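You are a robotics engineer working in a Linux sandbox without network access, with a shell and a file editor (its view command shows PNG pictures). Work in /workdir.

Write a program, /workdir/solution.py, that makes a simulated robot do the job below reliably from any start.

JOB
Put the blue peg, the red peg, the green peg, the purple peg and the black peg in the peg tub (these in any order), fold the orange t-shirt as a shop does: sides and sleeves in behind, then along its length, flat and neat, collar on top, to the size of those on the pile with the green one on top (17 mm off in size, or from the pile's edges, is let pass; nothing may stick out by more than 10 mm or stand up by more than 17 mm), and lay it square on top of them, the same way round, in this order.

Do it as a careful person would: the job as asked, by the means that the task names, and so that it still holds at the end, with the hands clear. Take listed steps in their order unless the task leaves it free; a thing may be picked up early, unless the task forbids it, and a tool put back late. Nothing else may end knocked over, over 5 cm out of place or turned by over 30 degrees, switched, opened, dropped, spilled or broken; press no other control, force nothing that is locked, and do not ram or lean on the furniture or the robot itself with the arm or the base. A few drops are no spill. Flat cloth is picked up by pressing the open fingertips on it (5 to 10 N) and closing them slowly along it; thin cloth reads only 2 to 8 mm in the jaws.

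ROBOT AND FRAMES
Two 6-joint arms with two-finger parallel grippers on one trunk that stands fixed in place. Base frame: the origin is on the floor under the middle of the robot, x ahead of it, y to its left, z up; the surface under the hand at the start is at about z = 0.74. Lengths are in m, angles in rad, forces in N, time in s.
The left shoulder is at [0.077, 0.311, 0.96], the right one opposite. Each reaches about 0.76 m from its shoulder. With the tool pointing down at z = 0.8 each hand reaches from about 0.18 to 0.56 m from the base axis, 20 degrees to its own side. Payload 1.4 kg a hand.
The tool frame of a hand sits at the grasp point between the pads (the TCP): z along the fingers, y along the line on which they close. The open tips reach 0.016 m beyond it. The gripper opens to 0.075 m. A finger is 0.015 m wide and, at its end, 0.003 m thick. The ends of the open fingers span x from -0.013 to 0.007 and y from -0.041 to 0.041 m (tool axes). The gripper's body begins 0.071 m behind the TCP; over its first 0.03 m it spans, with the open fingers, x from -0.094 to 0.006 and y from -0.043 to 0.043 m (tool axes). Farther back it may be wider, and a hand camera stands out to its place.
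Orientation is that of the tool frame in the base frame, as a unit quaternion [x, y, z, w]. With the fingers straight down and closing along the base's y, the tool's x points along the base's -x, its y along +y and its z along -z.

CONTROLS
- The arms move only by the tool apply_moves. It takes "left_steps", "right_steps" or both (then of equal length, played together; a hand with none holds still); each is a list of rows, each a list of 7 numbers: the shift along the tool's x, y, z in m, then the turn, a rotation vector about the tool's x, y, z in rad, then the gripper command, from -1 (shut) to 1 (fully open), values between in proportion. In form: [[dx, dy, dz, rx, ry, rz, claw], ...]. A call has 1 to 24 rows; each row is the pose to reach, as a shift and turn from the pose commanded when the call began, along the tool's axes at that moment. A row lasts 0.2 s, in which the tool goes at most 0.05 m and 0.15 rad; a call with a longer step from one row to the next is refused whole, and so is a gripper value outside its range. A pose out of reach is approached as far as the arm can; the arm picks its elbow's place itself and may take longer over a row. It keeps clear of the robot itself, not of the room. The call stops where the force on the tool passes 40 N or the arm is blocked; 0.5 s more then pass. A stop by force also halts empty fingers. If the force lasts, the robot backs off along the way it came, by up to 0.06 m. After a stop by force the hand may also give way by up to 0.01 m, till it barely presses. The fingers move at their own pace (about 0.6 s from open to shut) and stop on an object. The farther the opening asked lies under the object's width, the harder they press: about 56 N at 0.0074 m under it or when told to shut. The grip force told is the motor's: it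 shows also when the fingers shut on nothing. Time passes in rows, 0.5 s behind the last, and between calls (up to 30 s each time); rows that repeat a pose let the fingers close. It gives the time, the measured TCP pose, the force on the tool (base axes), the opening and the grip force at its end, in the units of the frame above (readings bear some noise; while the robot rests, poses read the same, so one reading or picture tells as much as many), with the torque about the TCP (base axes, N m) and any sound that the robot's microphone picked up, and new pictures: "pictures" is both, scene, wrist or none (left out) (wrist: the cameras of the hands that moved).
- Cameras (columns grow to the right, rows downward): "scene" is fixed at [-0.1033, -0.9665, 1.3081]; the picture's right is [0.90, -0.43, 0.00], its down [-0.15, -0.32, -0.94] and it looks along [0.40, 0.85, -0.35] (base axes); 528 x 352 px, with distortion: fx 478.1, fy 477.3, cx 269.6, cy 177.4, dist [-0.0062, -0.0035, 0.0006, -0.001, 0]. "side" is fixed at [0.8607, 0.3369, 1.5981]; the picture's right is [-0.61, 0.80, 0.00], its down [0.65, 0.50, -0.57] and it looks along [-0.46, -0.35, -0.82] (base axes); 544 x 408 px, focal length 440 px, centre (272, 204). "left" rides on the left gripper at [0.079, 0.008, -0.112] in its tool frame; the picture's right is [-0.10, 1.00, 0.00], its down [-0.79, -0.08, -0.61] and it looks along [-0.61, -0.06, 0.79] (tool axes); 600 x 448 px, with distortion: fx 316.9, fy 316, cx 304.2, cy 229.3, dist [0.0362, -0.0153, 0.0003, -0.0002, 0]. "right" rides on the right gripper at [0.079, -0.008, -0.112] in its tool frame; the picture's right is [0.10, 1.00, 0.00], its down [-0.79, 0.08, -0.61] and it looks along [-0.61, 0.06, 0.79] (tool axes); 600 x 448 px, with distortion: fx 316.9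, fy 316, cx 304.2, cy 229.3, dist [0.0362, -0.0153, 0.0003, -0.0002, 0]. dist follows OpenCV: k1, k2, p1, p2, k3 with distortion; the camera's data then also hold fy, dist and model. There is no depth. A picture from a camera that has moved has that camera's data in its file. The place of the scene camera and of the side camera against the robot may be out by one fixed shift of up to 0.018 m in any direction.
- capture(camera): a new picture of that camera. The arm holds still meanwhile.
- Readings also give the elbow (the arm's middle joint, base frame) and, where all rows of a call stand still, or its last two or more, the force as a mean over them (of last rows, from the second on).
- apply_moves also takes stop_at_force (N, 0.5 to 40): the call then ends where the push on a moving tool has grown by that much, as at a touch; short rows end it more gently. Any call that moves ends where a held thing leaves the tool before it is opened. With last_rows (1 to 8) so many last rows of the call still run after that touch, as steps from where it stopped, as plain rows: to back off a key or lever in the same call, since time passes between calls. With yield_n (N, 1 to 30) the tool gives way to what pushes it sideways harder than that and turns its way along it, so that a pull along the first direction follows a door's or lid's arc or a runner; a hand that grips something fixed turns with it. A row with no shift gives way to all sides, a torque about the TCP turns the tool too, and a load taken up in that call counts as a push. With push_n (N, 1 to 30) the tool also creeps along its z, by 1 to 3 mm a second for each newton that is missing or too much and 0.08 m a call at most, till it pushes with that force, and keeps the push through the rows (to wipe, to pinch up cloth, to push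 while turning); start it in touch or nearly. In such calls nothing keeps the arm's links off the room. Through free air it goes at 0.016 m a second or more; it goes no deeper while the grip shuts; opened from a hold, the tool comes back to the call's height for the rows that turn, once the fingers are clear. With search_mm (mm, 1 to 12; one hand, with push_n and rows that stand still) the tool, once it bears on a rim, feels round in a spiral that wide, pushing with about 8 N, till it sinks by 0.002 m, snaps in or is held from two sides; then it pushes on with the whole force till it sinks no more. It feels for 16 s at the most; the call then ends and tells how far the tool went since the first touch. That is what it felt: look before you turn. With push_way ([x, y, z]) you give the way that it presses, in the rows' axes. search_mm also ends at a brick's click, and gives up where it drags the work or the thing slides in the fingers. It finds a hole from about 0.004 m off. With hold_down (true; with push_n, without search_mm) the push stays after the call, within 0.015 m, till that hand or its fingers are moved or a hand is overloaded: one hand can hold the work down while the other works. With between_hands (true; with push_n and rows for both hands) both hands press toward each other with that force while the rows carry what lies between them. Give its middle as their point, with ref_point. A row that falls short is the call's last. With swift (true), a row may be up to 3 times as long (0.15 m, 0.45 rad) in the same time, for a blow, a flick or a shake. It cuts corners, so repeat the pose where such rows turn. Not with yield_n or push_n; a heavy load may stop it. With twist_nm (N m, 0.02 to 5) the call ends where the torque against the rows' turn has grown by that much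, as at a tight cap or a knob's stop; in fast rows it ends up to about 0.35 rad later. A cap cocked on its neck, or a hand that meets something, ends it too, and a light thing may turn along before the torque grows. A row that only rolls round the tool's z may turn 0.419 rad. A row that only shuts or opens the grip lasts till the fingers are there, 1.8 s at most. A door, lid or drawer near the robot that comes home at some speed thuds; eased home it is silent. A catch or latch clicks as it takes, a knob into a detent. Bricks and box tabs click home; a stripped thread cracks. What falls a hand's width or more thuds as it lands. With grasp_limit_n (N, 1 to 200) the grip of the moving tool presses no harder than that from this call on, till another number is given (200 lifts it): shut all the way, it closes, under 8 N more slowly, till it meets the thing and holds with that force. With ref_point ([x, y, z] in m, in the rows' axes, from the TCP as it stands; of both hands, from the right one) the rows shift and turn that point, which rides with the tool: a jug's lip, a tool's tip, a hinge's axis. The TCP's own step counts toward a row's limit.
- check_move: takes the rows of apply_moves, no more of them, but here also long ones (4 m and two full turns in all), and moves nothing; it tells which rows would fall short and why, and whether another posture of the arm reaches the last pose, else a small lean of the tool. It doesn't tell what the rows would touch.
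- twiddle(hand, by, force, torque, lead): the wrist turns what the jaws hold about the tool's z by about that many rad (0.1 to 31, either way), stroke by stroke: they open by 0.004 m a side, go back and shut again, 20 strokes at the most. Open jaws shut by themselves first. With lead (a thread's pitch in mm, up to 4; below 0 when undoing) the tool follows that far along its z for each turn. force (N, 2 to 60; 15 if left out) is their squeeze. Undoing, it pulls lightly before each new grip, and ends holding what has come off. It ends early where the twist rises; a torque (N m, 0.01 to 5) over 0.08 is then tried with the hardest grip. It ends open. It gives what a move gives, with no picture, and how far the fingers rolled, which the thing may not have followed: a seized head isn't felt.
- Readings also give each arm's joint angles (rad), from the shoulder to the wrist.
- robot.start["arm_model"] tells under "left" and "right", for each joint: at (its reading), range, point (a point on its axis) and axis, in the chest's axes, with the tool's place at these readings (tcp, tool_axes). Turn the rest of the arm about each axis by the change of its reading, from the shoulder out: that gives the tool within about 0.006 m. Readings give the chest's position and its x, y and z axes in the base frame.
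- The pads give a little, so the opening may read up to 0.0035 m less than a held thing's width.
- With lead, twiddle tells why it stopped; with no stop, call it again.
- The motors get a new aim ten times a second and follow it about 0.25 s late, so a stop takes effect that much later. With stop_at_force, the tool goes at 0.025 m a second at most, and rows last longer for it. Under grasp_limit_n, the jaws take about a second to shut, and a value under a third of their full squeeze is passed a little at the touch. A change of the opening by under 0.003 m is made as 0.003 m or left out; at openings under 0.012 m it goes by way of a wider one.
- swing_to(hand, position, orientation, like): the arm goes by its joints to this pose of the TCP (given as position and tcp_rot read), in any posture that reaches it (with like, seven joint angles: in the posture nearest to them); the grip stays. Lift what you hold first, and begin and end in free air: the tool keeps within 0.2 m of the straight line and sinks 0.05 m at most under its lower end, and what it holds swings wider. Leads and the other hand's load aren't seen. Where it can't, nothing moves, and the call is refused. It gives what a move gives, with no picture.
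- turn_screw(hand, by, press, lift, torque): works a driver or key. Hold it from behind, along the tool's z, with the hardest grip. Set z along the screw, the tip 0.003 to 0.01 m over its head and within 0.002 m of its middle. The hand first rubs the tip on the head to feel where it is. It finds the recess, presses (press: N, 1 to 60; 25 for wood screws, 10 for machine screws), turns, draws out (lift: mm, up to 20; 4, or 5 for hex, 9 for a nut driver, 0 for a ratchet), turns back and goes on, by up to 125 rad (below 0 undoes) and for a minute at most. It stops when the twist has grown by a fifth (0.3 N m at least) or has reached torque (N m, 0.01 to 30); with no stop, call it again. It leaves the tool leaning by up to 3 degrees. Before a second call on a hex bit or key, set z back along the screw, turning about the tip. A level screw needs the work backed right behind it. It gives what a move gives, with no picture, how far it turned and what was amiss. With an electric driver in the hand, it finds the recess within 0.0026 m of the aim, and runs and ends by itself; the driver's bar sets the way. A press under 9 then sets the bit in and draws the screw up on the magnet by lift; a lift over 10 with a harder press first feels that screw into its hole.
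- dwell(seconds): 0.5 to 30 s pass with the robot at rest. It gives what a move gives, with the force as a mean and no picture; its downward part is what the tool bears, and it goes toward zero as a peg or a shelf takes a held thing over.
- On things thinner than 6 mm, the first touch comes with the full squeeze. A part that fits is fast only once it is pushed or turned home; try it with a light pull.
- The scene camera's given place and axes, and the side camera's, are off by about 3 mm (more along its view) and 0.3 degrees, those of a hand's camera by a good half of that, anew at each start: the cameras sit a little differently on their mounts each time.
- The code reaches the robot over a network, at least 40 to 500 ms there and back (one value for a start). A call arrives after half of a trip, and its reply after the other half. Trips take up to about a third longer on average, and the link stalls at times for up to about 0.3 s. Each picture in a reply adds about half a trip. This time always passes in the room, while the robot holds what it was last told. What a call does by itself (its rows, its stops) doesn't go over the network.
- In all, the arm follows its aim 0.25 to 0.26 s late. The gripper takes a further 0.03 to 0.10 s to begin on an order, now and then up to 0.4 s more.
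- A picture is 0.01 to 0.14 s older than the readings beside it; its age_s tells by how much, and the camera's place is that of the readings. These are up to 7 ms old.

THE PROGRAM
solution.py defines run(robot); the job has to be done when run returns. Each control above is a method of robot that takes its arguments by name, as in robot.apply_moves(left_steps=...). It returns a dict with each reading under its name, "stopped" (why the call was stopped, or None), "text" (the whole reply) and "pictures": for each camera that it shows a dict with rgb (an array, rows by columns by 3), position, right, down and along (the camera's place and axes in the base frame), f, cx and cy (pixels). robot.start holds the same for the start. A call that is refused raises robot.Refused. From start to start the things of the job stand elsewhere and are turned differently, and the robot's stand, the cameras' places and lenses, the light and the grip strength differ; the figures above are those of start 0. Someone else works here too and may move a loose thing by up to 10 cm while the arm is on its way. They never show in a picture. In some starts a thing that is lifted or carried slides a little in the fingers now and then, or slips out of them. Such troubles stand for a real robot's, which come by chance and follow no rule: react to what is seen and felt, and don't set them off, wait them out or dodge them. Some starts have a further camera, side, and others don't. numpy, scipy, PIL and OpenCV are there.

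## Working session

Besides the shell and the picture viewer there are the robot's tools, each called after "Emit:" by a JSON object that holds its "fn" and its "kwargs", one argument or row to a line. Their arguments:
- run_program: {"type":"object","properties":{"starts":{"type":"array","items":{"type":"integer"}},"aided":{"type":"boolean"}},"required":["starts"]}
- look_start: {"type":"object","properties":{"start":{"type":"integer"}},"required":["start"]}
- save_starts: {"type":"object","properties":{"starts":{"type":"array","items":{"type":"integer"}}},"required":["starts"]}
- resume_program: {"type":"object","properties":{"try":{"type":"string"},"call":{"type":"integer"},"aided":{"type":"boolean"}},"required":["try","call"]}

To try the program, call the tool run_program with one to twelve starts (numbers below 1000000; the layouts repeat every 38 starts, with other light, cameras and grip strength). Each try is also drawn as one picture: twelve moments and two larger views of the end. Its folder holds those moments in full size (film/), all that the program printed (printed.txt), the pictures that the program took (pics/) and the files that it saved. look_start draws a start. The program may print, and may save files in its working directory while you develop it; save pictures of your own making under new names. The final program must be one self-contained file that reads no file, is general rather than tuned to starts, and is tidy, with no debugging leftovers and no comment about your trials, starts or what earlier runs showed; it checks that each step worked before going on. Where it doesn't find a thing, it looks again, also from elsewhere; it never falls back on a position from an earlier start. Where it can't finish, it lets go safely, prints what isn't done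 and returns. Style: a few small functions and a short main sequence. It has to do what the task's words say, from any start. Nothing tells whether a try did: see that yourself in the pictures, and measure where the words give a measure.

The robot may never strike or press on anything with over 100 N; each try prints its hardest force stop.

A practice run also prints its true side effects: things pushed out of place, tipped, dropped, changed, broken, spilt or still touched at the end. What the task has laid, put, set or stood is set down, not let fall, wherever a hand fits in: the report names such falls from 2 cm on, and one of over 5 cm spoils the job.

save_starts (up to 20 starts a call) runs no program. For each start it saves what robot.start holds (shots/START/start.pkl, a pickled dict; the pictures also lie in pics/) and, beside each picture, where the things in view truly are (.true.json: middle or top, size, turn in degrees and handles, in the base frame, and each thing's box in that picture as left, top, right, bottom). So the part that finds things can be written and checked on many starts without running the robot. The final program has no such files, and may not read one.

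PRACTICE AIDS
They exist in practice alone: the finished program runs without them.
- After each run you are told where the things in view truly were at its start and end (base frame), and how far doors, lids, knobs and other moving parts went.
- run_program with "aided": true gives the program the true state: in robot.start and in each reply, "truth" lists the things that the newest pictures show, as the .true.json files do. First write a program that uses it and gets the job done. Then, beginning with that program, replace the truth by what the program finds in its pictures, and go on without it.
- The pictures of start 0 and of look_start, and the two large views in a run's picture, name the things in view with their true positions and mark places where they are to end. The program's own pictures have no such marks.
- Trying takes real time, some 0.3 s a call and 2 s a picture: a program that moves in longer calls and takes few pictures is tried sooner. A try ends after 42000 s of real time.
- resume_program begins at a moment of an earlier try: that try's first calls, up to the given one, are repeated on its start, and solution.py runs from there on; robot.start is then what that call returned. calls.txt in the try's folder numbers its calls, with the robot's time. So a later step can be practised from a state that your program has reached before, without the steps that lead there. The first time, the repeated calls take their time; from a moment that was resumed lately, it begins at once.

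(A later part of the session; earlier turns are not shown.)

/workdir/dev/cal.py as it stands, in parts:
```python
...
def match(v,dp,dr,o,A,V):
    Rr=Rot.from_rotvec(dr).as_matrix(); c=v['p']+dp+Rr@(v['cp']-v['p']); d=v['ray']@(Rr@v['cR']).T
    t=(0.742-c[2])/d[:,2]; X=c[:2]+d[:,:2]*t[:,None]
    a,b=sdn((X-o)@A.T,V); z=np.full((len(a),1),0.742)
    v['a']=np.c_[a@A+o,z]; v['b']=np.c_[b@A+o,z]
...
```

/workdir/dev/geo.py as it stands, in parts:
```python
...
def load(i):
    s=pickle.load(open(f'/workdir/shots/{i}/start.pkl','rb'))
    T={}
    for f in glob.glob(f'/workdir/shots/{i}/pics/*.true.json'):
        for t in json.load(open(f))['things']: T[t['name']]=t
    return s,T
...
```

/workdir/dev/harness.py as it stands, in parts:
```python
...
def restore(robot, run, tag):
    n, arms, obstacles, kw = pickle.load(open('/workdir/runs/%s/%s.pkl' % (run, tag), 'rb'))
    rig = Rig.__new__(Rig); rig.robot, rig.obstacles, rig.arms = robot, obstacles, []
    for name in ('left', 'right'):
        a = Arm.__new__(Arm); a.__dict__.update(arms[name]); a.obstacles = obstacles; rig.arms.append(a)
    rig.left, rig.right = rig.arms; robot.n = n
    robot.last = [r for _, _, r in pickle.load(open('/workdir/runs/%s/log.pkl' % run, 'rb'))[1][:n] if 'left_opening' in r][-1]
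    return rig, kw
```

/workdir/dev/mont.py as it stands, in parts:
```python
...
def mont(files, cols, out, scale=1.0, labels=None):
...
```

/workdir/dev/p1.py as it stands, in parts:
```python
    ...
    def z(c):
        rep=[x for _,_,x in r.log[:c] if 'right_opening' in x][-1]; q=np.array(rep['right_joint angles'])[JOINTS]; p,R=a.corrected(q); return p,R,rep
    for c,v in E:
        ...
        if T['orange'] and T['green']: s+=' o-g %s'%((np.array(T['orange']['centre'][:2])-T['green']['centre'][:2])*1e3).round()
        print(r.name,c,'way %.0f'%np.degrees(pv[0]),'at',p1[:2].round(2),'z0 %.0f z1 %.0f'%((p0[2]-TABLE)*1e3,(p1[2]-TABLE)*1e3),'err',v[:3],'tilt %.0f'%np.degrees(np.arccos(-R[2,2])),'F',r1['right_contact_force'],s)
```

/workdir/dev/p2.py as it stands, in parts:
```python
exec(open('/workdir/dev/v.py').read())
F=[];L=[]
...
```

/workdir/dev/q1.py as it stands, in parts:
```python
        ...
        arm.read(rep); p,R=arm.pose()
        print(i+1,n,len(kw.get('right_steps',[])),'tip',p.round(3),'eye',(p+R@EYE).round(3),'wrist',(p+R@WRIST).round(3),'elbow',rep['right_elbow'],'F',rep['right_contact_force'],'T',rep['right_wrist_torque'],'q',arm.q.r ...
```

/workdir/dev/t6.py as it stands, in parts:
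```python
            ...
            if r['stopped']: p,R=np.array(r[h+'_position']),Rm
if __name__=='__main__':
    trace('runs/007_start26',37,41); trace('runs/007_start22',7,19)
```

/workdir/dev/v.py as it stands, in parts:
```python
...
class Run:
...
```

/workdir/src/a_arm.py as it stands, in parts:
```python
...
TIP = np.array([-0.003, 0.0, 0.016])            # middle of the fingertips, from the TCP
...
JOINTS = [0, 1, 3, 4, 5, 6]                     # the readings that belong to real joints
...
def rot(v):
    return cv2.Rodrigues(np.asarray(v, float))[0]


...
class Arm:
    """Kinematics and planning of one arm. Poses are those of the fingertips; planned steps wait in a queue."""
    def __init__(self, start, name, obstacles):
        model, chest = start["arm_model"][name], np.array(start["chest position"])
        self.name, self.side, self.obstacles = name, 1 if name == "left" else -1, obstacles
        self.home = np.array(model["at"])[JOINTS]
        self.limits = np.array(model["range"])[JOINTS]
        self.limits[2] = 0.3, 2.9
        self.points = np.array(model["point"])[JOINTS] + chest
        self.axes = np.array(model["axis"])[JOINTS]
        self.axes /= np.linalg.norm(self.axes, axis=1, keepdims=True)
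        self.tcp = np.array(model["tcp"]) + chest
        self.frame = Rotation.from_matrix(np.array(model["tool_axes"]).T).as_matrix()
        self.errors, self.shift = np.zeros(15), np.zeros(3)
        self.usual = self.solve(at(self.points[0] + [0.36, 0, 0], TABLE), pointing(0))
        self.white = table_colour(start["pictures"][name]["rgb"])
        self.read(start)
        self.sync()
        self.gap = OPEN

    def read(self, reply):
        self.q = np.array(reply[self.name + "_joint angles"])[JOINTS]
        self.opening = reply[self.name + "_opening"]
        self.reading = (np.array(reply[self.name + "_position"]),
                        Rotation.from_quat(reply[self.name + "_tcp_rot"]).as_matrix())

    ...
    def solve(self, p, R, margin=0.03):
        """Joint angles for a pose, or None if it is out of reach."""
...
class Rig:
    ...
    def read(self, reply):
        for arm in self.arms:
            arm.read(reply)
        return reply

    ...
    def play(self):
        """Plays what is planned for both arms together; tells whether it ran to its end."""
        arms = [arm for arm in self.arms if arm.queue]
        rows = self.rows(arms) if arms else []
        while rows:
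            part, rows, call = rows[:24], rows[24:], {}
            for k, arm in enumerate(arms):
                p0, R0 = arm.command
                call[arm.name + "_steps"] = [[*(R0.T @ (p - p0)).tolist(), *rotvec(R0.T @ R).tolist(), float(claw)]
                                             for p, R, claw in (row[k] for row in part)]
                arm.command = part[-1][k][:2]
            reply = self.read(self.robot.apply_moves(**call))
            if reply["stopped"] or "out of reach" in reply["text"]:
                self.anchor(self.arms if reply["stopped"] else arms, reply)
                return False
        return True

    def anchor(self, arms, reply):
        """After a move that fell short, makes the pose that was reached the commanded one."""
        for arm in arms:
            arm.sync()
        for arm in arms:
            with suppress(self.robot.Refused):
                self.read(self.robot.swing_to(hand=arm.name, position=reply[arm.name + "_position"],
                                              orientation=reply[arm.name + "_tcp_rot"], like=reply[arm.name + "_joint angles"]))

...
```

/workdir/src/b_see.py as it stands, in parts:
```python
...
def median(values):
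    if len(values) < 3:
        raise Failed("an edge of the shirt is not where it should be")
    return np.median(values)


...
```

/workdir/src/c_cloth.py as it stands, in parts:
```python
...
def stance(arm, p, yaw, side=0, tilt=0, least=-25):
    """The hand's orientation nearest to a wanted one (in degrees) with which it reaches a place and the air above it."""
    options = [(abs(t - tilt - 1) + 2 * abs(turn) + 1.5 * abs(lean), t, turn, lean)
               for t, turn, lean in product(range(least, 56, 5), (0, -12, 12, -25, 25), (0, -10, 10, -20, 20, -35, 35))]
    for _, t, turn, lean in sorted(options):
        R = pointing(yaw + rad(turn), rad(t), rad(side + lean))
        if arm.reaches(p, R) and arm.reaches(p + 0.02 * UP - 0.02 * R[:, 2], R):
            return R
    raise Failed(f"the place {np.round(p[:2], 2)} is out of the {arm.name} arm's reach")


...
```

View /workdir/dev/a.png

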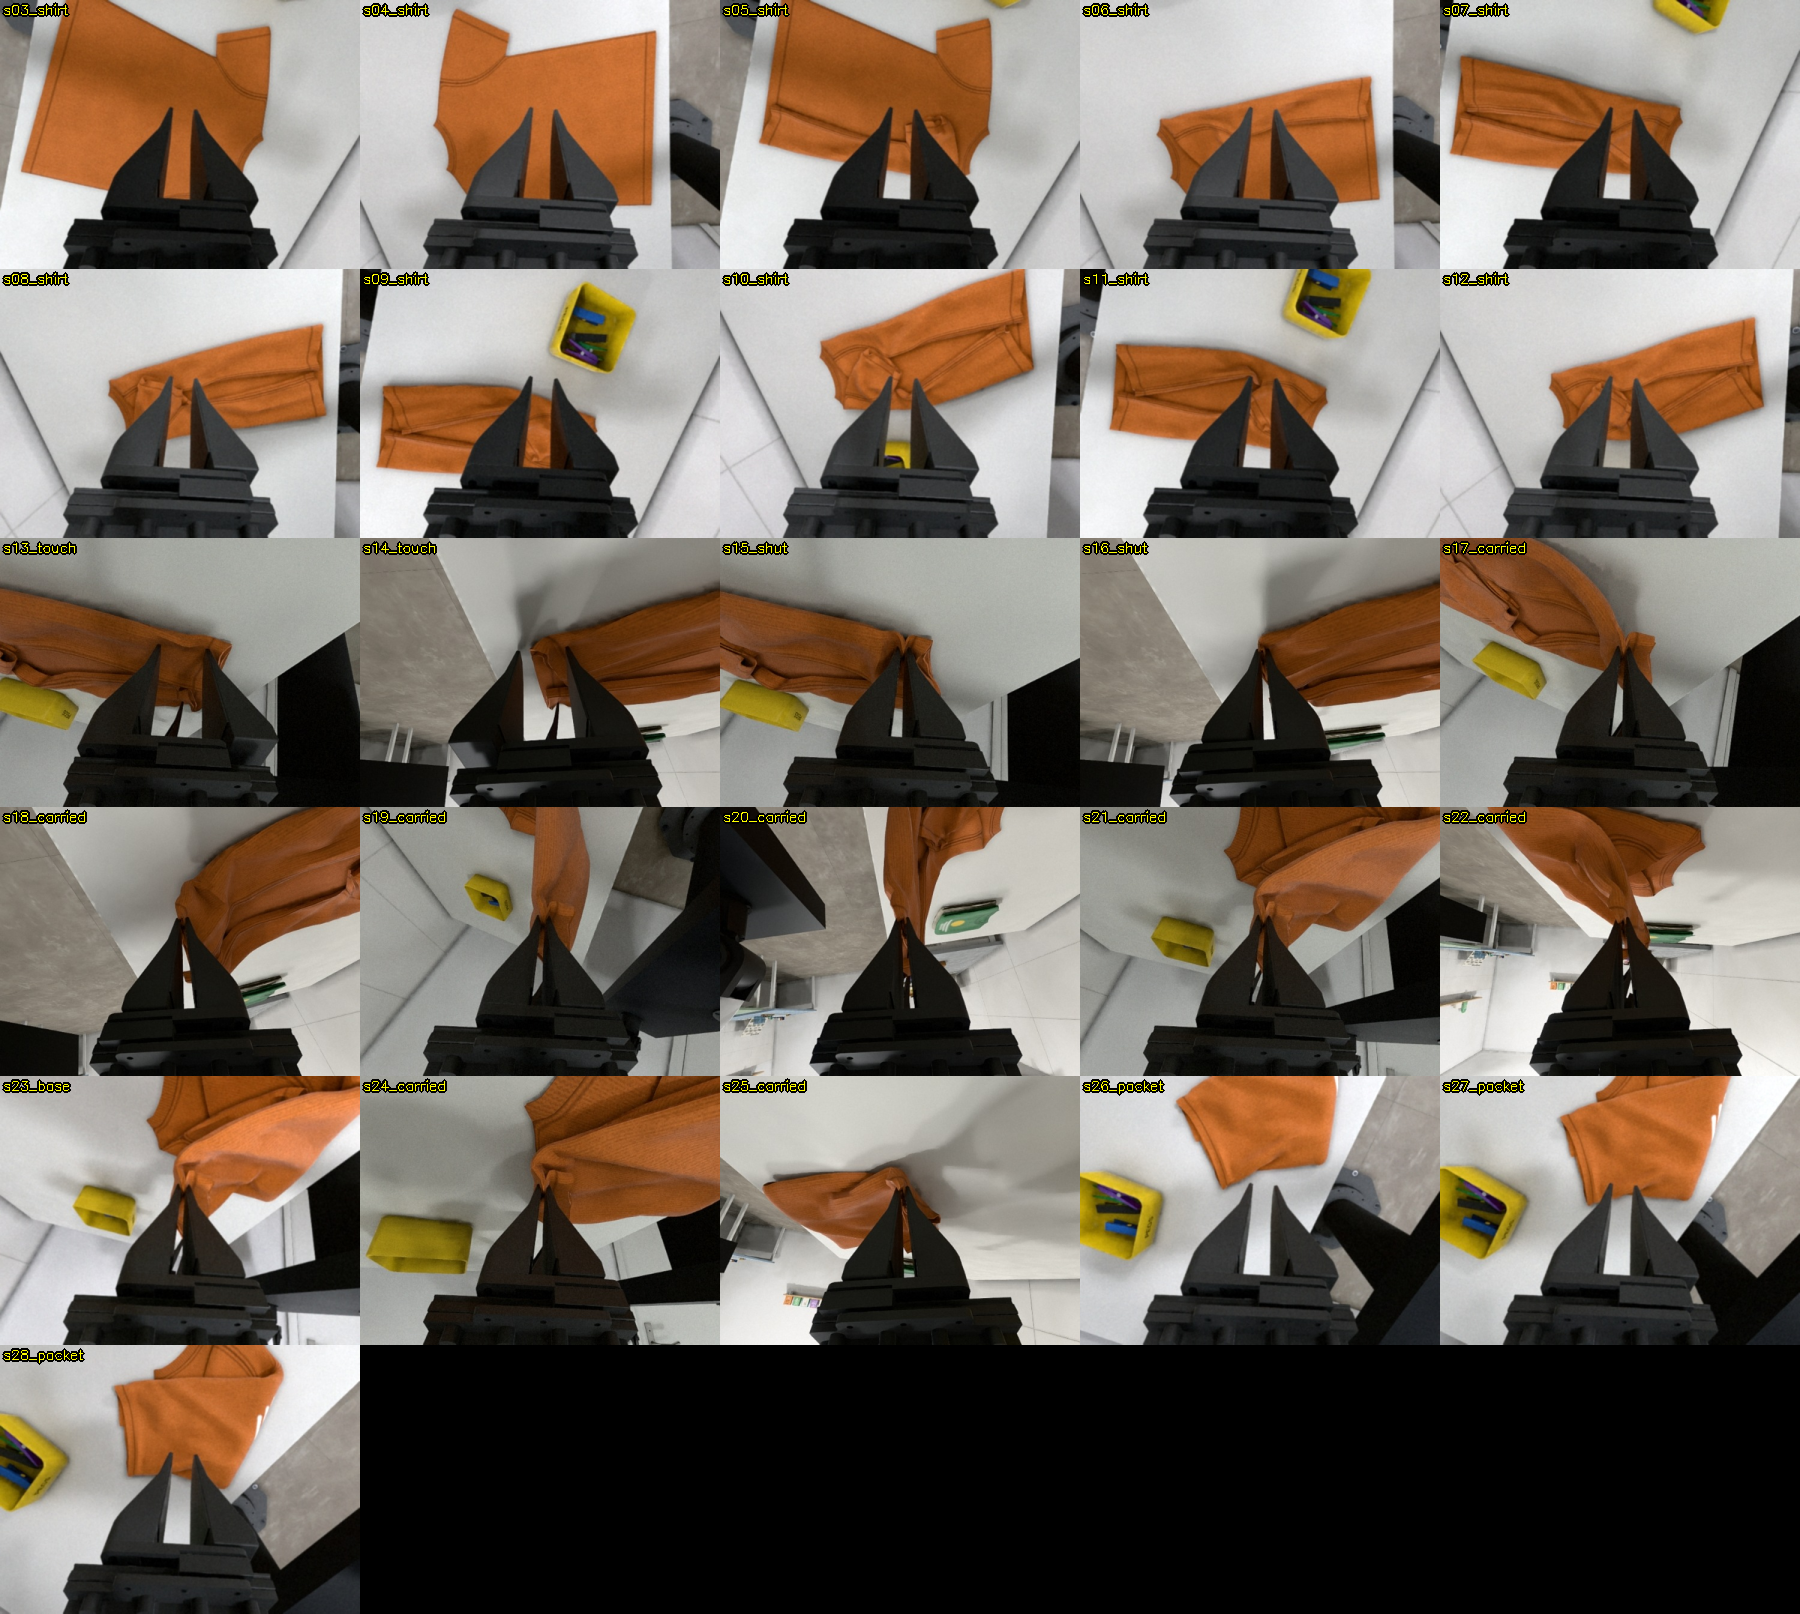

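```bash
cd /workdir; cat > dev/p3.py <<'E'
exec(open('/workdir/dev/v.py').read())
def track(r,hand):
    a=r.arms[hand]; p=np.array(r.st[hand+'_position']); R=Rotation.from_quat(r.st[hand+'_tcp_rot']).as_matrix(); out=[]
    a0=Arm(r.st,hand,{})
    for i,(n,kw,x) in enumerate(r.log):
        if n=='swing_to' and kw['hand']==hand: p=np.array(kw['position']); R=Rotation.from_quat(kw['orientation']).as_matrix()
        if n=='apply_moves' and hand+'_steps' in kw:
            row=np.array(kw[hand+'_steps'][-1]); p=p+R@row[:3]; R=R@rot(row[3:6])
            q=np.array(x[hand+'_joint angles'])[JOINTS]; qc=a0.solve(p+R@TIP,R,margin=-1)
            out.append((i+1,p.copy(),(np.array(x[hand+'_position'])-p)*1e3,np.degrees(qc-q) if qc is not None else None,x))
    return out
if __name__=='__main__':
    r=Run(sys.argv[1]); lo,hi=int(sys.argv[3]),int(sys.argv[4])
    for c,p,e,dq,x in track(r,sys.argv[2]):
        if lo<=c<=hi: print(c,p.round(3),e.round(0),None if dq is None else dq.round(1),x[sys.argv[2]+'_contact_force'],x['text'][:int(sys.argv[5]) if len(sys.argv)>5 else 0].replace('\n',' | '))
E
python3 dev/p3.py 019_start144 right 140 230 110
```

```text
140 [ 0.583 -0.526  0.769] [ 5. -1. 10.] [ 0.1  2.4 -2.9  2.3  1.1  0.6] [-5.6, 2.6, 0.4] t: 273.1 | left_position: [0.2613, 0.301, 1.0139] | left_tcp_rot: [-0.035, 0.998, -0.007, 0.044] | left_contact_forc
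141 [ 0.561 -0.519  0.742] [15. -5. 18.] [0.  0.7 2.2 0.6 0.9 0.6] [4.4, -1.1, 5.8] t: 274.1 | left_position: [0.2613, 0.301, 1.0138] | left_tcp_rot: [-0.035, 0.998, -0.007, 0.044] | left_contact_forc
142 [ 0.577 -0.521  0.764] [ 2. -3.  2.] [-0.  -0.9  2.5 -1.2 -0.6  0.6] [-2.2, 0.5, -0.3] t: 275.2 | left_position: [0.2612, 0.301, 1.0138] | left_tcp_rot: [-0.035, 0.998, -0.007, 0.044] | left_contact_forc
143 [ 0.553 -0.511  0.705] [ 23. -12.  54.] [ 0.   5.2  1.3 -0.1 -0.2  0.5] [2.0, -1.0, 15.3] t: 276.5 | left_position: [0.2612, 0.301, 1.0138] | left_tcp_rot: [-0.035, 0.998, -0.007, 0.044] | left_contact_forc
144 [ 0.563 -0.499  0.728] [ 16. -17.  32.] [1.  2.2 2.6 0.  0.4 0.8] [-0.6, -2.0, 7.8] t: 279.1 | left_position: [0.2611, 0.301, 1.0138] | left_tcp_rot: [-0.035, 0.998, -0.008, 0.044] | left_contact_forc
145 [ 0.628 -0.235  0.744] [-1. -1. 18.] [ 0.2  2.1  0.  -2.1  0.7  1. ] [-8.4, -2.1, 3.8] t: 283.4 | left_position: [0.261, 0.3008, 1.0138] | left_tcp_rot: [-0.036, 0.998, -0.008, 0.044] | left_contact_forc
146 [ 0.62  -0.207  0.782] [16.  1. 20.] [ 0.5  2.  -0.1  2.6  0.9  1. ] [-7.4, -2.1, 0.2] t: 285.4 | left_position: [0.2609, 0.3008, 1.0138] | left_tcp_rot: [-0.036, 0.998, -0.008, 0.044] | left_contact_for
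147 [ 0.488 -0.227  1.006] [  7.  -2. -13.] [-0.5 -1.9  0.8  1.3 -2.   1.3] [6.4, -1.6, 1.3] t: 290.0 | left_position: [0.2608, 0.3008, 1.0139] | left_tcp_rot: [-0.036, 0.998, -0.008, 0.044] | left_contact_for
149 [ 0.463 -0.326  0.985] [ 3.  3. -5.] [ 0.3  0.1 -0.9  1.8  1.4 -1.7] [-1.5, -0.4, -1.6] t: 295.9 | left_position: [0.2607, 0.3008, 1.0139] | left_tcp_rot: [-0.036, 0.998, -0.008, 0.044] | left_contact_for
150 [ 0.489 -0.362  1.004] [ -3.   1. -14.] [ 0.4 -2.1  0.8 -1.2  1.5 -1.7] [7.3, 0.4, 1.7] t: 298.4 | left_position: [0.2606, 0.3007, 1.0139] | left_tcp_rot: [-0.036, 0.998, -0.008, 0.044] | left_contact_for
152 [ 0.299 -0.11   0.807] [-1. -6.  9.] [ 0.1  1.3  0.3 -2.2 -1.1  0.8] [1.1, -0.2, 1.4] t: 302.9 | left_position: [0.2605, 0.3007, 1.0139] | left_tcp_rot: [-0.036, 0.998, -0.008, 0.044] | left_contact_for
154 [ 0.337 -0.123  0.767] [-11.  -4.   4.] [-0.6  1.3 -1.1 -1.8 -0.6 -1.4] [-3.0, -1.7, 1.7] t: 304.6 | left_position: [0.2605, 0.3007, 1.0139] | left_tcp_rot: [-0.036, 0.998, -0.008, 0.044] | left_contact_for
155 [ 0.34  -0.123  0.767] [-5. -3.  5.] [-0.3  1.3 -0.9 -1.1 -0.9 -0.8] [-2.3, -0.5, 1.1] t: 305.5 | left_position: [0.2605, 0.3007, 1.0139] | left_tcp_rot: [-0.036, 0.998, -0.008, 0.044] | left_contact_for
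156 [ 0.318 -0.129  0.765] [12.  3.  6.] [ 0.2  1.3  0.3  1.1 -1.1 -0.8] [0.3, 0.8, 0.9] t: 306.4 | left_position: [0.2605, 0.3008, 1.0139] | left_tcp_rot: [-0.036, 0.998, -0.008, 0.044] | left_contact_for
157 [ 0.325 -0.126  0.741] [ 5. -0. 16.] [ 0.   2.1  1.3 -3.2 -0.9 -0.4] [1.2, -0.3, 9.8] t: 307.8 | left_position: [0.2605, 0.3008, 1.0139] | left_tcp_rot: [-0.036, 0.998, -0.008, 0.044] | left_contact_for
158 [ 0.336 -0.14   0.754] [-3.  5.  4.] [-0.6 -0.1  1.4 -2.4  0.6 -1. ] [3.1, 2.9, 5.3] t: 309.9 | left_position: [0.2605, 0.3008, 1.0139] | left_tcp_rot: [-0.036, 0.998, -0.008, 0.044] | left_contact_for
159 [ 0.332 -0.272  0.76 ] [ 0. -3.  7.] [-0.1  1.4  0.4 -1.6 -1.7 -1.2] [0.1, 1.0, 1.9] t: 312.2 | left_position: [0.2604, 0.3007, 1.0139] | left_tcp_rot: [-0.037, 0.998, -0.008, 0.044] | left_contact_for
160 [ 0.345 -0.306  0.817] [ -0.   1. -12.] [-0.3 -1.6 -1.   2.5 -0.4 -1.1] [0.3, 0.0, -2.5] t: 314.1 | left_position: [0.2604, 0.3007, 1.0139] | left_tcp_rot: [-0.037, 0.998, -0.008, 0.044] | left_contact_for
161 [ 0.571 -0.027  0.796] [ 4.  5. 28.] [ 0.2  2.4  1.4 -1.6  1.4  1. ] [1.6, 0.2, 5.4] t: 317.9 | left_position: [0.2603, 0.3007, 1.014] | left_tcp_rot: [-0.037, 0.998, -0.008, 0.044] | left_contact_forc
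163 [ 0.569 -0.06   0.764] [36. 30. 65.] [-1.   5.4  0.9  6.1 -0.  -1.5] [-5.5, -1.3, 8.3] t: 319.6 | left_position: [0.2603, 0.3007, 1.014] | left_tcp_rot: [-0.037, 0.998, -0.008, 0.044] | left_contact_forc
164 [ 0.549 -0.079  0.735] [40. 16. 50.] [ 0.3  4.3  1.5  4.9 -0.2 -1. ] [-0.7, -1.4, 3.2] t: 320.5 | left_position: [0.2603, 0.3007, 1.014] | left_tcp_rot: [-0.037, 0.998, -0.008, 0.044] | left_contact_forc
165 [ 0.541 -0.07   0.732] [33.  4. 34.] [ 1.1  2.4  2.2  2.7 -0.3 -1. ] [4.5, 0.5, 3.9] t: 321.9 | left_position: [0.2604, 0.3009, 1.0139] | left_tcp_rot: [-0.036, 0.998, -0.008, 0.044] | left_contact_for
166 [ 0.568 -0.046  0.774] [14. -2.  9.] [ 0.7  1.6 -1.8  3.4 -0.7 -1. ] [7.6, 3.9, -0.9] t: 323.0 | left_position: [0.2604, 0.3009, 1.0139] | left_tcp_rot: [-0.036, 0.998, -0.008, 0.044] | left_contact_for
167 [ 0.545 -0.056  0.715] [41. 12. 48.] [ 0.6  3.3  3.   3.5 -1.  -0.9] [-4.5, -2.9, 3.0] t: 324.6 | left_position: [0.2604, 0.3009, 1.0139] | left_tcp_rot: [-0.036, 0.998, -0.008, 0.044] | left_contact_for
168 [ 0.557 -0.072  0.739] [27. 14. 27.] [-0.4  1.4  1.9  3.5 -1.4 -1.9] [6.8, 5.4, 1.8] t: 326.7 | left_position: [0.2604, 0.3009, 1.0139] | left_tcp_rot: [-0.036, 0.998, -0.008, 0.044] | left_contact_for
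169 [ 0.642 -0.335  0.765] [10.  6. 28.] [-0.2  6.1 -7.6  6.9  1.2 -4.1] [-8.2, 1.5, 0.8] t: 331.1 | left_position: [0.2604, 0.3009, 1.0139] | left_tcp_rot: [-0.036, 0.998, -0.008, 0.044] | left_contact_for
170 [ 0.634 -0.364  0.802] [11.  6.  3.] [  0.2   8.1 -17.4  15.5   2.4  -3.7] [-1.1, 0.8, -2.4] t: 333.1 | left_position: [0.2604, 0.3009, 1.0139] | left_tcp_rot: [-0.036, 0.998, -0.008, 0.044] | left_contact_for
171 [ 0.485 -0.212  1.006] [ 4. -8.  1.] [  1.7   6.3 -10.6  11.8   2.3   1.8] [5.1, -1.4, 2.1] t: 336.7 | left_position: [0.2604, 0.3009, 1.0139] | left_tcp_rot: [-0.036, 0.998, -0.008, 0.044] | left_contact_for
173 [ 0.467 -0.316  0.969] [-2.  2.  8.] [  1.5   9.4 -12.2  10.8   3.8  -1.7] [-4.6, 0.1, -1.9] t: 342.8 | left_position: [0.2604, 0.3009, 1.0139] | left_tcp_rot: [-0.036, 0.998, -0.008, 0.044] | left_contact_for
174 [ 0.497 -0.351  1.004] [-12.   0.  -1.] [  1.3   7.5 -10.3   7.9   4.2  -3.1] [3.4, 0.5, 2.0] t: 345.1 | left_position: [0.2604, 0.3009, 1.0139] | left_tcp_rot: [-0.036, 0.998, -0.008, 0.044] | left_contact_for
176 [ 0.533 -0.25   0.793] [13.  5. 27.] [ 0.1  5.7 -4.4  4.7  1.6 -0.5] [-0.6, 0.3, 1.6] t: 349.9 | left_position: [0.2604, 0.3009, 1.0139] | left_tcp_rot: [-0.036, 0.998, -0.008, 0.044] | left_contact_for
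177 [ 0.532 -0.25   0.758] [23.  6. 30.] [-0.   4.6 -1.6  3.9  1.6 -0.7] [1.1, -0.3, 2.3] t: 351.0 | left_position: [0.2604, 0.3009, 1.0139] | left_tcp_rot: [-0.036, 0.998, -0.008, 0.044] | left_contact_for
178 [ 0.519 -0.256  0.754] [29. 12. 24.] [ 0.2  5.1 -3.9  7.6  3.7 -2.2] [-5.9, -1.1, -0.4] t: 352.0 | left_position: [0.2604, 0.3009, 1.0139] | left_tcp_rot: [-0.036, 0.998, -0.008, 0.044] | left_contact_for
179 [ 0.526 -0.258  0.759] [24. 12. 23.] [ 0.3  5.1 -4.5  7.1  3.8 -2.7] [-7.6, -0.7, 0.2] t: 352.9 | left_position: [0.2604, 0.3009, 1.0139] | left_tcp_rot: [-0.036, 0.998, -0.008, 0.044] | left_contact_for
180 [ 0.526 -0.258  0.759] [24. 11. 23.] [ 0.3  5.1 -4.5  7.1  3.6 -2.5] [-8.1, -0.8, 0.4] t: 353.8 | left_position: [0.2604, 0.3009, 1.0139] | left_tcp_rot: [-0.036, 0.998, -0.008, 0.044] | left_contact_for
181 [ 0.52  -0.26   0.724] [30. 13. 36.] [ 0.2  5.3 -1.5  4.1  3.8 -2.6] [-3.4, -1.1, 4.1] t: 355.1 | left_position: [0.2604, 0.3009, 1.0139] | left_tcp_rot: [-0.036, 0.998, -0.008, 0.044] | left_contact_for
182 [ 0.529 -0.119  0.731] [33. 14. 35.] [ 0.4  4.   0.1  4.9  1.7 -0.2] [-7.1, -2.1, 1.0] t: 358.4 | left_position: [0.2604, 0.3009, 1.0139] | left_tcp_rot: [-0.036, 0.998, -0.008, 0.044] | left_contact_for
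183 [ 0.563 -0.118  0.793] [22.  8. 11.] [ 0.2  4.6 -7.5  9.6  0.8 -1.6] [4.3, 1.9, -0.8] t: 359.7 | left_position: [0.2604, 0.3009, 1.0139] | left_tcp_rot: [-0.036, 0.998, -0.008, 0.044] | left_contact_for
184 [ 0.505 -0.074  1.005] [ 6. -2.  7.] [  0.4   8.1 -13.7  13.2  -0.3   0.7] [6.0, 2.2, 2.0] t: 363.1 | left_position: [0.2604, 0.3009, 1.0139] | left_tcp_rot: [-0.036, 0.998, -0.008, 0.044] | left_contact_for
186 [ 0.461 -0.221  1.01 ] [-9.  0. -5.] [ 0.2  5.6 -8.6  6.8  1.6 -3.8] [4.9, 2.6, 2.0] t: 368.4 | left_position: [0.2604, 0.3009, 1.0139] | left_tcp_rot: [-0.036, 0.998, -0.008, 0.044] | left_contact_for
188 [ 0.465 -0.156  0.975] [-3. -3. 15.] [  0.4  10.3 -13.1  10.8   0.3   0.6] [-5.8, -0.7, -2.7] t: 374.6 | left_position: [0.2604, 0.3009, 1.0139] | left_tcp_rot: [-0.036, 0.998, -0.008, 0.044] | left_contact_for
189 [ 0.51  -0.145  0.986] [-7. -3. 28.] [  0.6  10.1 -11.5   9.    0.9   0.8] [-0.1, -0.2, 1.8] t: 377.3 | left_position: [0.2604, 0.3009, 1.0139] | left_tcp_rot: [-0.036, 0.998, -0.008, 0.044] | left_contact_for
191 [ 0.492 -0.285  1.007] [-10.   0.  -6.] [ 0.8  6.2 -9.8  7.5  2.8 -3.4] [5.8, 1.8, 1.3] t: 383.0 | left_position: [0.2604, 0.3009, 1.0139] | left_tcp_rot: [-0.036, 0.998, -0.008, 0.044] | left_contact_for
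193 [ 0.34  -0.323  0.814] [10.  9. -8.] [-0.6  0.9 -4.3  9.2  2.9 -2.8] [0.2, -0.6, 2.4] t: 386.5 | left_position: [0.2604, 0.3009, 1.0139] | left_tcp_rot: [-0.036, 0.998, -0.008, 0.044] | left_contact_for
197 [ 0.338 -0.307  0.776] [21. 11. -4.] [-0.9 -0.4 -2.3  9.6  3.2 -1.9] [-0.8, -0.3, 1.5] t: 392.6 | left_position: [0.324, -0.1722, 0.7811] | left_tcp_rot: [0.646, 0.729, -0.133, 0.184] | left_contact_forc
198 [ 0.35  -0.325  0.792] [ 15.  19. -17.] [-1.  -1.9 -4.5 12.9  5.6 -3.8] [-0.6, 0.5, -2.9] t: 393.5 | left_position: [0.3246, -0.1796, 0.7877] | left_tcp_rot: [0.641, 0.73, -0.139, 0.192] | left_contact_forc
199 [ 0.36  -0.327  0.802] [ 10.  18. -18.] [-1.  -1.7 -4.9 12.2  5.1 -3.8] [-0.3, 1.1, -2.1] t: 394.4 | left_position: [0.3261, -0.1789, 0.7875] | left_tcp_rot: [0.638, 0.733, -0.138, 0.192] | left_contact_for
200 [ 0.351 -0.325  0.787] [19. 17. -6.] [-1.   0.4 -4.4 11.9  4.9 -3.2] [-2.4, 2.0, 0.7] t: 395.6 | left_position: [0.3259, -0.1781, 0.7869] | left_tcp_rot: [0.638, 0.733, -0.138, 0.19] | left_contact_forc
201 [ 0.339 -0.326  0.747] [30. 19. 16.] [-1.3  3.  -1.1  6.7  5.9 -3.4] [-5.1, -1.7, 24.9] t: 397.3 | left_position: [0.3261, -0.1789, 0.763] | left_tcp_rot: [0.638, 0.734, -0.139, 0.19] | left_contact_force
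204 [ 0.357 -0.323  0.752] [33. 17. 10.] [-0.8  2.1 -2.2 10.   6.  -2.1] [-5.3, -0.4, 11.6] t: 400.5 | left_position: [0.3365, -0.1812, 0.7644] | left_tcp_rot: [0.642, 0.729, -0.14, 0.19] | left_contact_force
207 [ 0.372 -0.317  0.834] [18.  9. -8.] [-0.8 -0.5 -4.6 13.   2.7 -3.5] [2.4, 0.9, -1.4] t: 403.1 | left_position: [0.3504, -0.1727, 0.8099] | left_tcp_rot: [0.651, 0.719, -0.078, 0.23] | left_contact_forc
210 [ 0.32  -0.324  1.045] [ -6.   3. -20.] [  3.7   7.5 -11.8   9.    6.1   2.5] [0.1, 0.5, -2.5] t: 407.1 | left_position: [0.3066, -0.1742, 1.0123] | left_tcp_rot: [0.634, 0.709, -0.177, 0.254] | left_contact_for
213 [ 0.481 -0.307  0.879] [-4.  4.  9.] [ 0.8  5.6 -7.5  6.6  3.3 -0.2] [-4.6, 0.7, -0.1] t: 411.7 | left_position: [0.4544, -0.156, 0.8753] | left_tcp_rot: [0.582, 0.712, -0.312, 0.237] | left_contact_forc
217 [ 0.503 -0.223  0.78 ] [24. 13. 21.] [ 0.2  5.4 -4.8  8.1  3.8 -0.3] [-8.0, 0.1, 0.1] t: 415.4 | left_position: [0.4676, -0.0824, 0.7867] | left_tcp_rot: [0.542, 0.791, -0.242, 0.149] | left_contact_for
220 [ 0.494 -0.22   0.764] [27. 11. 23.] [ 0.5  5.6 -4.1  7.6  3.8  0.3] [-5.4, -0.8, 0.0] t: 417.0 | left_position: [0.4646, -0.0822, 0.7795] | left_tcp_rot: [0.543, 0.789, -0.247, 0.145] | left_contact_for
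221 [ 0.493 -0.217  0.764] [29. 11. 24.] [ 0.5  5.5 -3.7  7.5  3.7 -0.1] [-6.5, -0.4, 0.2] t: 417.9 | left_position: [0.4644, -0.0823, 0.7793] | left_tcp_rot: [0.543, 0.789, -0.247, 0.145] | left_contact_for
222 [ 0.493 -0.217  0.764] [28. 11. 24.] [ 0.5  5.5 -3.7  7.5  3.5 -0.1] [-8.5, -1.0, -0.2] t: 418.8 | left_position: [0.4643, -0.0822, 0.7791] | left_tcp_rot: [0.543, 0.789, -0.247, 0.144] | left_contact_for
223 [ 0.529 -0.205  0.814] [12.  5.  8.] [ 0.4  3.7 -5.1  6.4  2.1 -0.6] [8.1, 1.7, -0.9] t: 421.0 | left_position: [0.483, -0.0691, 0.7993] | left_tcp_rot: [0.543, 0.789, -0.251, 0.137] | left_contact_forc
225 [ 0.395 -0.122  0.963] [-2.  8. -5.] [-0.8  3.3 -5.2  6.1  0.9 -0.1] [3.1, 4.5, 1.2] t: 427.5 | left_position: [0.2663, 0.302, 1.0146] | left_tcp_rot: [-0.029, 0.998, -0.002, 0.052] | left_contact_forc
227 [ 0.43  -0.152  0.965] [-5.  2. -1.] [-0.6  3.3 -5.   5.2 -0.2 -3.7] [3.3, 3.9, 1.3] t: 429.3 | left_position: [0.2662, 0.302, 1.0145] | left_tcp_rot: [-0.029, 0.998, -0.002, 0.051] | left_contact_forc
229 [ 0.42  -0.184  0.967] [-7.  3. -2.] [-1.   3.1 -4.6  4.9 -0.1 -4. ] [3.2, 2.9, 0.8] t: 431.0 | left_position: [0.266, 0.302, 1.0144] | left_tcp_rot: [-0.029, 0.998, -0.002, 0.051] | left_contact_force
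```

```bash
cd /workdir; python3 - <<'E'
exec(open('/workdir/dev/v.py').read())
r=Run('019_start144')
for c in range(161,171):
    n,kw,x=r.log[c-1]
    L=[l for l in x['text'].split('\n') if not re.match(r'(left_|right_|chest|t:)',l)]
    print(c,n,len(kw.get('right_steps',[])),x.get('t'),L)
import collections
C=collections.Counter()
for d in glob.glob('/workdir/runs/01[679]*'):
    st,log=pickle.load(open(d+'/log.pkl','rb'))
    for n,kw,x in log:
        for l in x['text'].split('\n'):
            if not re.match(r'(left_|right_|chest|t:)',l): C[re.sub(r'-?[\d.]+','#',l)[:150]]+=1
for k,v in C.most_common(40): print(v,k)
E
```

```text
161 apply_moves 15 317.9 ["right joints allow a turn about the tool's z of: [1.571, -2.618]"]
162 capture 0 None ['taken']
163 apply_moves 3 319.6 ["right joints allow a turn about the tool's z of: [1.571, -2.443]"]
164 apply_moves 1 320.5 ["right joints allow a turn about the tool's z of: [1.571, -2.443]"]
165 apply_moves 1 321.9 ["right joints allow a turn about the tool's z of: [1.571, -2.443]"]
166 apply_moves 2 323.0 ["right joints allow a turn about the tool's z of: [1.571, -2.443]"]
167 apply_moves 3 324.6 ["right joints allow a turn about the tool's z of: [1.571, -2.443]"]
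168 apply_moves 7 326.7 ["right joints allow a turn about the tool's z of: [1.571, -2.443]"]
169 apply_moves 18 331.1 ["right joints allow a turn about the tool's z of: [2.094, -2.094]"]
170 apply_moves 6 333.1 ["right joints allow a turn about the tool's z of: [2.094, -1.92]"]
5731 right joints allow a turn about the tool's z of: [#, #]
4051 left joints allow a turn about the tool's z of: [#, #]
3374 taken
1668 stops so far: #, the hardest at # N
361 stops so far: #
16 stopped in row # (right hand): the force on the tool passed its limit at # N (the readings are from after the stop); the commanded pose is now the mea
12 left hand out of reach, approached as far as the arm can: row # (row #: the arm would meet the robot's body; short by # m and # rad)
5 right hand out of reach, approached as far as the arm can: row # (row #: the arm would meet the robot's body; short by # m and # rad)
4 stopped in row # (left hand): the force on the tool passed its limit at # N (the readings are from after the stop); the commanded pose is now the meas
2 stopped in row # (left hand): the arm was blocked (arm near the robot's body); the commanded pose is now the measured one
1 left hand out of reach, approached as far as the arm can: row # (row #: the arm can't take that pose from this posture; short by # m and # rad)
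1 stopped in row # (left hand): the force on the tool passed its limit at # N (the readings are from after the stop) (hand on the robot's body); the com
1 stopped in row # (right hand): the arm was blocked (hand on something outside); the commanded pose is now the measured one
```

```bash
cd /workdir; cat > dev/p4.py <<'E'
exec(open('/workdir/dev/v.py').read())
for d in sorted(glob.glob('/workdir/runs/'+sys.argv[1])):
    st,log=pickle.load(open(d+'/log.pkl','rb'))
    for hand in('left','right'):
        p=np.array(st[hand+'_position']); R=Rotation.from_quat(st[hand+'_tcp_rot']).as_matrix(); a0=Arm(st,hand,{}); S=[]; low=[]
        for i,(n,kw,x) in enumerate(log):
            if n=='swing_to' and kw['hand']==hand: p=np.array(kw['position']); R=Rotation.from_quat(kw['orientation']).as_matrix()
            if n=='apply_moves' and hand+'_steps' in kw:
                a0.limits[2]=-1,4
                Q=[a0.solve(p+R@np.array(w[:3])+R@rot(w[3:6])@TIP,R@rot(w[3:6]),margin=-1) for w in kw[hand+'_steps']]
                row=np.array(kw[hand+'_steps'][-1]); p=p+R@row[:3]; R=R@rot(row[3:6])
                q=np.array(x[hand+'_joint angles'])[JOINTS]
                e=min(k[2] for k in Q if k is not None)
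                if e<0.42: low.append((i+1,round(e,2),round(Q[-1][2],2)))
                if p[2]>0.86 and not x['stopped'] and 'out of reach' not in x['text']: S.append((i+1,np.degrees(np.abs(Q[-1]-q)).max()))
        S=np.array(S); bad=S[S[:,1]>4.2]
        if len(bad) or low: print(d[-12:],hand,'med %.1f'%np.median(S[:,1]),'bad',[(int(a),round(b)) for a,b in bad][:8],len(bad),'low',[(a,float(b),float(c)) for a,b,c in low][:12])
E
python3 dev/p4.py '01[679]*' | cut -c1-330
```

```text
/016_start38 left med 2.1 bad [] 0 low [(24, 0.34, 0.83), (258, 0.38, 0.6)]
/016_start39 left med 2.0 bad [(240, 9), (261, 11), (272, 9), (313, 9), (330, 13), (333, 28), (342, 9), (362, 29)] 10 low [(264, 0.36, 0.36), (268, 0.24, 0.45), (271, 0.24, 0.24), (272, 0.24, 1.55), (333, 0.24, 0.24), (336, 0.24, 1.53), (362, 0.32, 0.32), (365, 0.24, 0.24), (368, 0.24, 1.47)]
/016_start39 right med 1.9 bad [] 0 low [(166, 0.41, 0.61)]
/016_start49 left med 2.0 bad [] 0 low [(24, 0.35, 0.35)]
/016_start55 left med 2.0 bad [] 0 low [(24, 0.37, 0.82)]
/016_start62 left med 2.3 bad [] 0 low [(24, 0.4, 0.61), (262, 0.42, 0.43)]
/016_start65 right med 1.8 bad [] 0 low [(161, 0.41, 0.6)]
/016_start71 left med 1.8 bad [] 0 low [(24, 0.36, 0.56)]
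017_start109 left med 2.0 bad [(85, 4)] 1 low [(24, 0.41, 0.46)]
/017_start76 left med 2.1 bad [] 0 low [(24, 0.39, 0.85), (230, 0.42, 0.42)]
/017_start77 right med 1.9 bad [] 0 low [(190, 0.38, 0.38)]
/017_start87 left med 2.1 bad [] 0 low [(24, 0.36, 0.84)]
/017_start93 left med 2.0 bad [] 0 low [(24, 0.35, 0.82), (73, 0.41, 0.81)]
019_start123 left med 2.0 bad [] 0 low [(24, 0.4, 0.7), (43, 0.38, 0.59)]
019_start127 right med 1.9 bad [] 0 low [(177, 0.42, 0.51)]
019_start136 right med 1.8 bad [] 0 low [(179, 0.41, 0.41)]
019_start137 left med 2.0 bad [] 0 low [(24, 0.38, 0.83)]
019_start144 left med 2.2 bad [] 0 low [(223, 0.39, 0.56)]
019_start144 right med 2.1 bad [(171, 12), (173, 12), (174, 10), (184, 14), (186, 9), (188, 13), (189, 11), (191, 10)] 14 low []
```

```bash
cd /workdir; diff runs/019_start144/solution.py solution.py && echo same; grep -h " corner " runs/019_start{123,126,130,142,127}/dev.txt | cut -c1-120; grep -n "0.295" src/*.py old/017/*.py; sed -n '/ pile /,$p' runs/019_start119/dev.txt | cut -c1-200
```

```text
same
[261.0|1632] #148 corner -1 [0.    0.166] line 0.082 off [ 0.009  -0.0096]
[273.6|2072] #156 corner -1 [0.3444 0.2615] line 0.088 off [-0.0117  0.0089]
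[302.8|2690] #171 corner 1 [0.    0.166] line 0.0788 off [ 0.0044 -0.0011]
[314.6|3177] #178 corner 1 [0.3444 0.2615] line 0.0891 off [-0.0097 -0.0197]
[303.3|1963] #148 corner -1 [0.    0.166] line 0.082 off [0.0058 0.0021]
[318.2|2427] #156 corner -1 [0.3444 0.2615] line 0.088 off [-0.0083  0.0113]
[350.9|3158] #170 corner 1 [0.    0.166] line 0.0906 off [ 0.0022 -0.0056]
[368.0|3647] #180 corner 1 [0.3444 0.2615] line 0.0965 off [-0.009  -0.0024]
[233.1|1307] #135 corner -1 [0.    0.166] line 0.082 off [ 0.0065 -0.0011]
[246.8|1727] #144 corner -1 [0.3444 0.2615] line 0.088 off [-0.0222  0.0105]
[273.1|2305] #158 corner 1 [0.    0.166] line 0.0796 off [0.0023 0.005 ]
[288.4|2736] #168 corner 1 [0.3444 0.2615] line 0.0908 off [-0.0231 -0.0075]
[274.2|1559] #147 corner -1 [0.    0.166] line 0.082 off [ 0.0077 -0.0046]
[288.1|2018] #156 corner -1 [0.3444 0.2615] line 0.088 off [-0.0012  0.0153]
[318.4|2635] #171 corner 1 [0.    0.166] line 0.0723 off [ 0.0094 -0.0008]
[333.3|3218] #181 corner 1 [0.3444 0.2615] line 0.085 off [-0.0228 -0.0063]
[269.0|1479] #157 corner -1 [0.    0.166] line 0.082 off [ 0.0126 -0.0016]
[286.4|1992] #169 corner -1 [0.3444 0.2615] line 0.088 off [-0.0076  0.0162]
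[334.2|2815] #195 corner 1 [0.    0.166] line 0.0787 off [ 0.0034 -0.0066]
[349.4|3322] #205 corner 1 [0.3444 0.2615] line 0.0898 off [-0.0151 -0.0077]
src/c_cloth.py:282:        return [(HALF[0], HALF[0]), ((0.295, 0.245), HALF[3])]
old/017/c_cloth.py:281:        return [(HALF[0], HALF[0]), ((0.295, 0.245), HALF[3])]
[197.7|1125] #109 pile [ 0.4181 -0.5463 -0.1147] TRUE [0.42, -0.549] -99.0
[206.1|1166] #113 shirt [ 0.2594 -0.15   -0.0199] [0.0018 0.0018 0.0109] top 0.748
[215.1|1211] #116 slide [0. 0. 0.] edge 0.2444 room 0.0682 0.0682 far 0.0255 0.0255
[219.2|1232] #118 corner -1 [0.    0.166] line 0.082 off [ 0.001  -0.0048]
[222.8|1268] SHORT 121  row 3 (row 3: the arm would meet the robot's body; short by 0.005 m and 0.0 rad)
[223.7|1304] #122 touch err [-0.6 -0.4  0.7] tilt 4 Fz 5.4 open 0.0345 grip 0.0
[225.8|1422] #123 shut err [-1.5 -3.8  2.9] tilt 3 Fz 17.5 open 0.0022 grip 53.2
[228.0|1562] #124 laid err [-1.2  1.1 -1.1] tilt 15 Fz 1.2 open 0.0022 grip 52.6
[233.6|1661] #127 corner -1 [0.3444 0.2615] line 0.088 off [-0.0077  0.0126]
[236.5|1707] #129 touch err [-3.8  0.8 -2.4] tilt 4 Fz 7.1 open 0.0343 grip 0.0
[238.6|1854] #130 shut err [-2.  -7.3  0.1] tilt 3 Fz 4.5 open 0.0029 grip 6.3
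[243.0|2116] #131 laid err [-5.4 -2.2 -2.3] tilt 28 Fz 0.8 open 0.0029 grip 6.0
[257.9|2265] #137 shirt [ 0.2455 -0.1524 -0.0308] [-0.0139 -0.0024 -0.0109] top 0.768
[257.9|2265] #137 slide [0. 0. 0.] edge 0.2444 room 0.1009 0.1009 far 0.013 0.013
[257.9|2265] #137 right edge off [ 0.008  -0.0025]
[262.2|2288] #139 corner 1 [0.    0.166] line 0.0768 off [ 0.0061 -0.0076]
[266.0|2340] SHORT 142  row 3 (row 3: the arm would meet the robot's body; short by 0.007 m and 0.017 rad)
[266.9|2398] #143 touch err [-1.   0.2  0.7] tilt 4 Fz 2.7 open 0.0345 grip 0.1
[268.9|2524] #144 shut err [1.6 7.6 4.1] tilt 2 Fz 5.8 open 0.0035 grip 7.3
[271.3|2661] #145 laid err [-5.3 -2.9  0.3] tilt 14 Fz 3.4 open 0.0035 grip 6.7
[277.3|2777] #148 corner 1 [0.3444 0.2615] line 0.0896 off [-0.0192 -0.006 ]
[283.6|3007] #153 touch err [0.7 3.1 3.6] tilt 30 Fz 9.6 open 0.0339 grip 0.0
[285.7|3169] #154 shut err [ 2.3 11.6  5.4] tilt 31 Fz 4.5 open 0.002 grip 53.3
[290.2|3429] #155 laid err [11.   0.7  6.3] tilt 16 Fz 0.8 open 0.002 grip 52.9
[300.7|3586] #160 shirt [ 0.2305 -0.1706  0.0395] [-0.0149 -0.0183  0.0703] top 0.767
[300.7|3586] saved strip call 160
[300.7|3586] #160 slide [0.03 0.   0.  ] edge 0.2444 room 0.1785 0.1782 far -0.018 -0.018
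[310.0|3802] #166 touch err [-5.  -0.2  3.7] tilt 19 Fz 6.8 open 0.075 grip 0.1
[311.5|3897] #167 dragged [ 0.0089 -0.0031 -0.004 ] err [-9.   3.1  4.1] tilt 23 Fz 5.8 open 0.075 grip 0.1
[321.6|4073] #172 shirt [ 0.2576 -0.1703  0.0551] [-0.003   0.0003  0.0156] top 0.767
[321.6|4073] #172 strip [0.09   0.0917 0.0876 0.084  0.0826] [0.0902 0.092  0.0884 0.0901 0.0928] length [-0.0002  0.4562]
[324.9|4087] #174 grip right [ 0.0107 -0.0682] offset [0.0015 0.0049 0.    ]
[328.6|4103] #176 grip left [0.0006 0.0688] offset [ 0.016 -0.022  0.   ]
[328.6|4103] #176 RETRY the shirt has moved
[344.4|4161] #182 shirt [ 0.2563 -0.1709  0.0551] [-0.0042 -0.0003  0.0156] top 0.767
[344.4|4161] #182 strip [0.0893 0.0915 0.0875 0.0837 0.0824] [0.0901 0.0919 0.0885 0.0901 0.0928] length [0.0013 0.4573]
[347.7|4174] #184 grip right [ 0.0122 -0.0685] offset [0.0013 0.0054 0.    ]
[351.5|4189] #186 grip left [0.0022 0.0686] offset [ 0.0155 -0.0218  0.    ]
[351.5|4189] #186 RETRY the shirt has moved
[367.2|4242] #192 shirt [ 0.2576 -0.1709  0.0551] [-0.003  -0.0003  0.0156] top 0.767
[367.2|4242] #192 strip [0.0896 0.0912 0.0872 0.0833 0.0822] [0.0902 0.0921 0.0887 0.0904 0.0928] length [-0.0001  0.4572]
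[370.6|4252] #194 grip right [ 0.0115 -0.0682] offset [0.0003 0.0052 0.    ]
[374.4|4263] #196 grip left [0.0008 0.0685] offset [ 0.0158 -0.0211  0.    ]
[374.4|4263] #196 NOT DONE ['fold the t-shirt', 'lay it square on the pile'] the shirt has moved
[382.9|4282] FINISHED
```

```bash
cd /workdir; python3 - <<'E'
exec(open('/workdir/dev/v.py').read())
r=Run('019_start119')
f=sorted(glob.glob(r.d+'/s*.jpg')); 
P=[p for p in r.pics if 140<p.call<=196]
mont([np.ascontiguousarray(p.rgb[...,::-1]) for p in P],5,'/workdir/dev/a.png',0.6,['%d %s'%(p.call,p.arm.name) for p in P])
E
```

```text
(no output)
```

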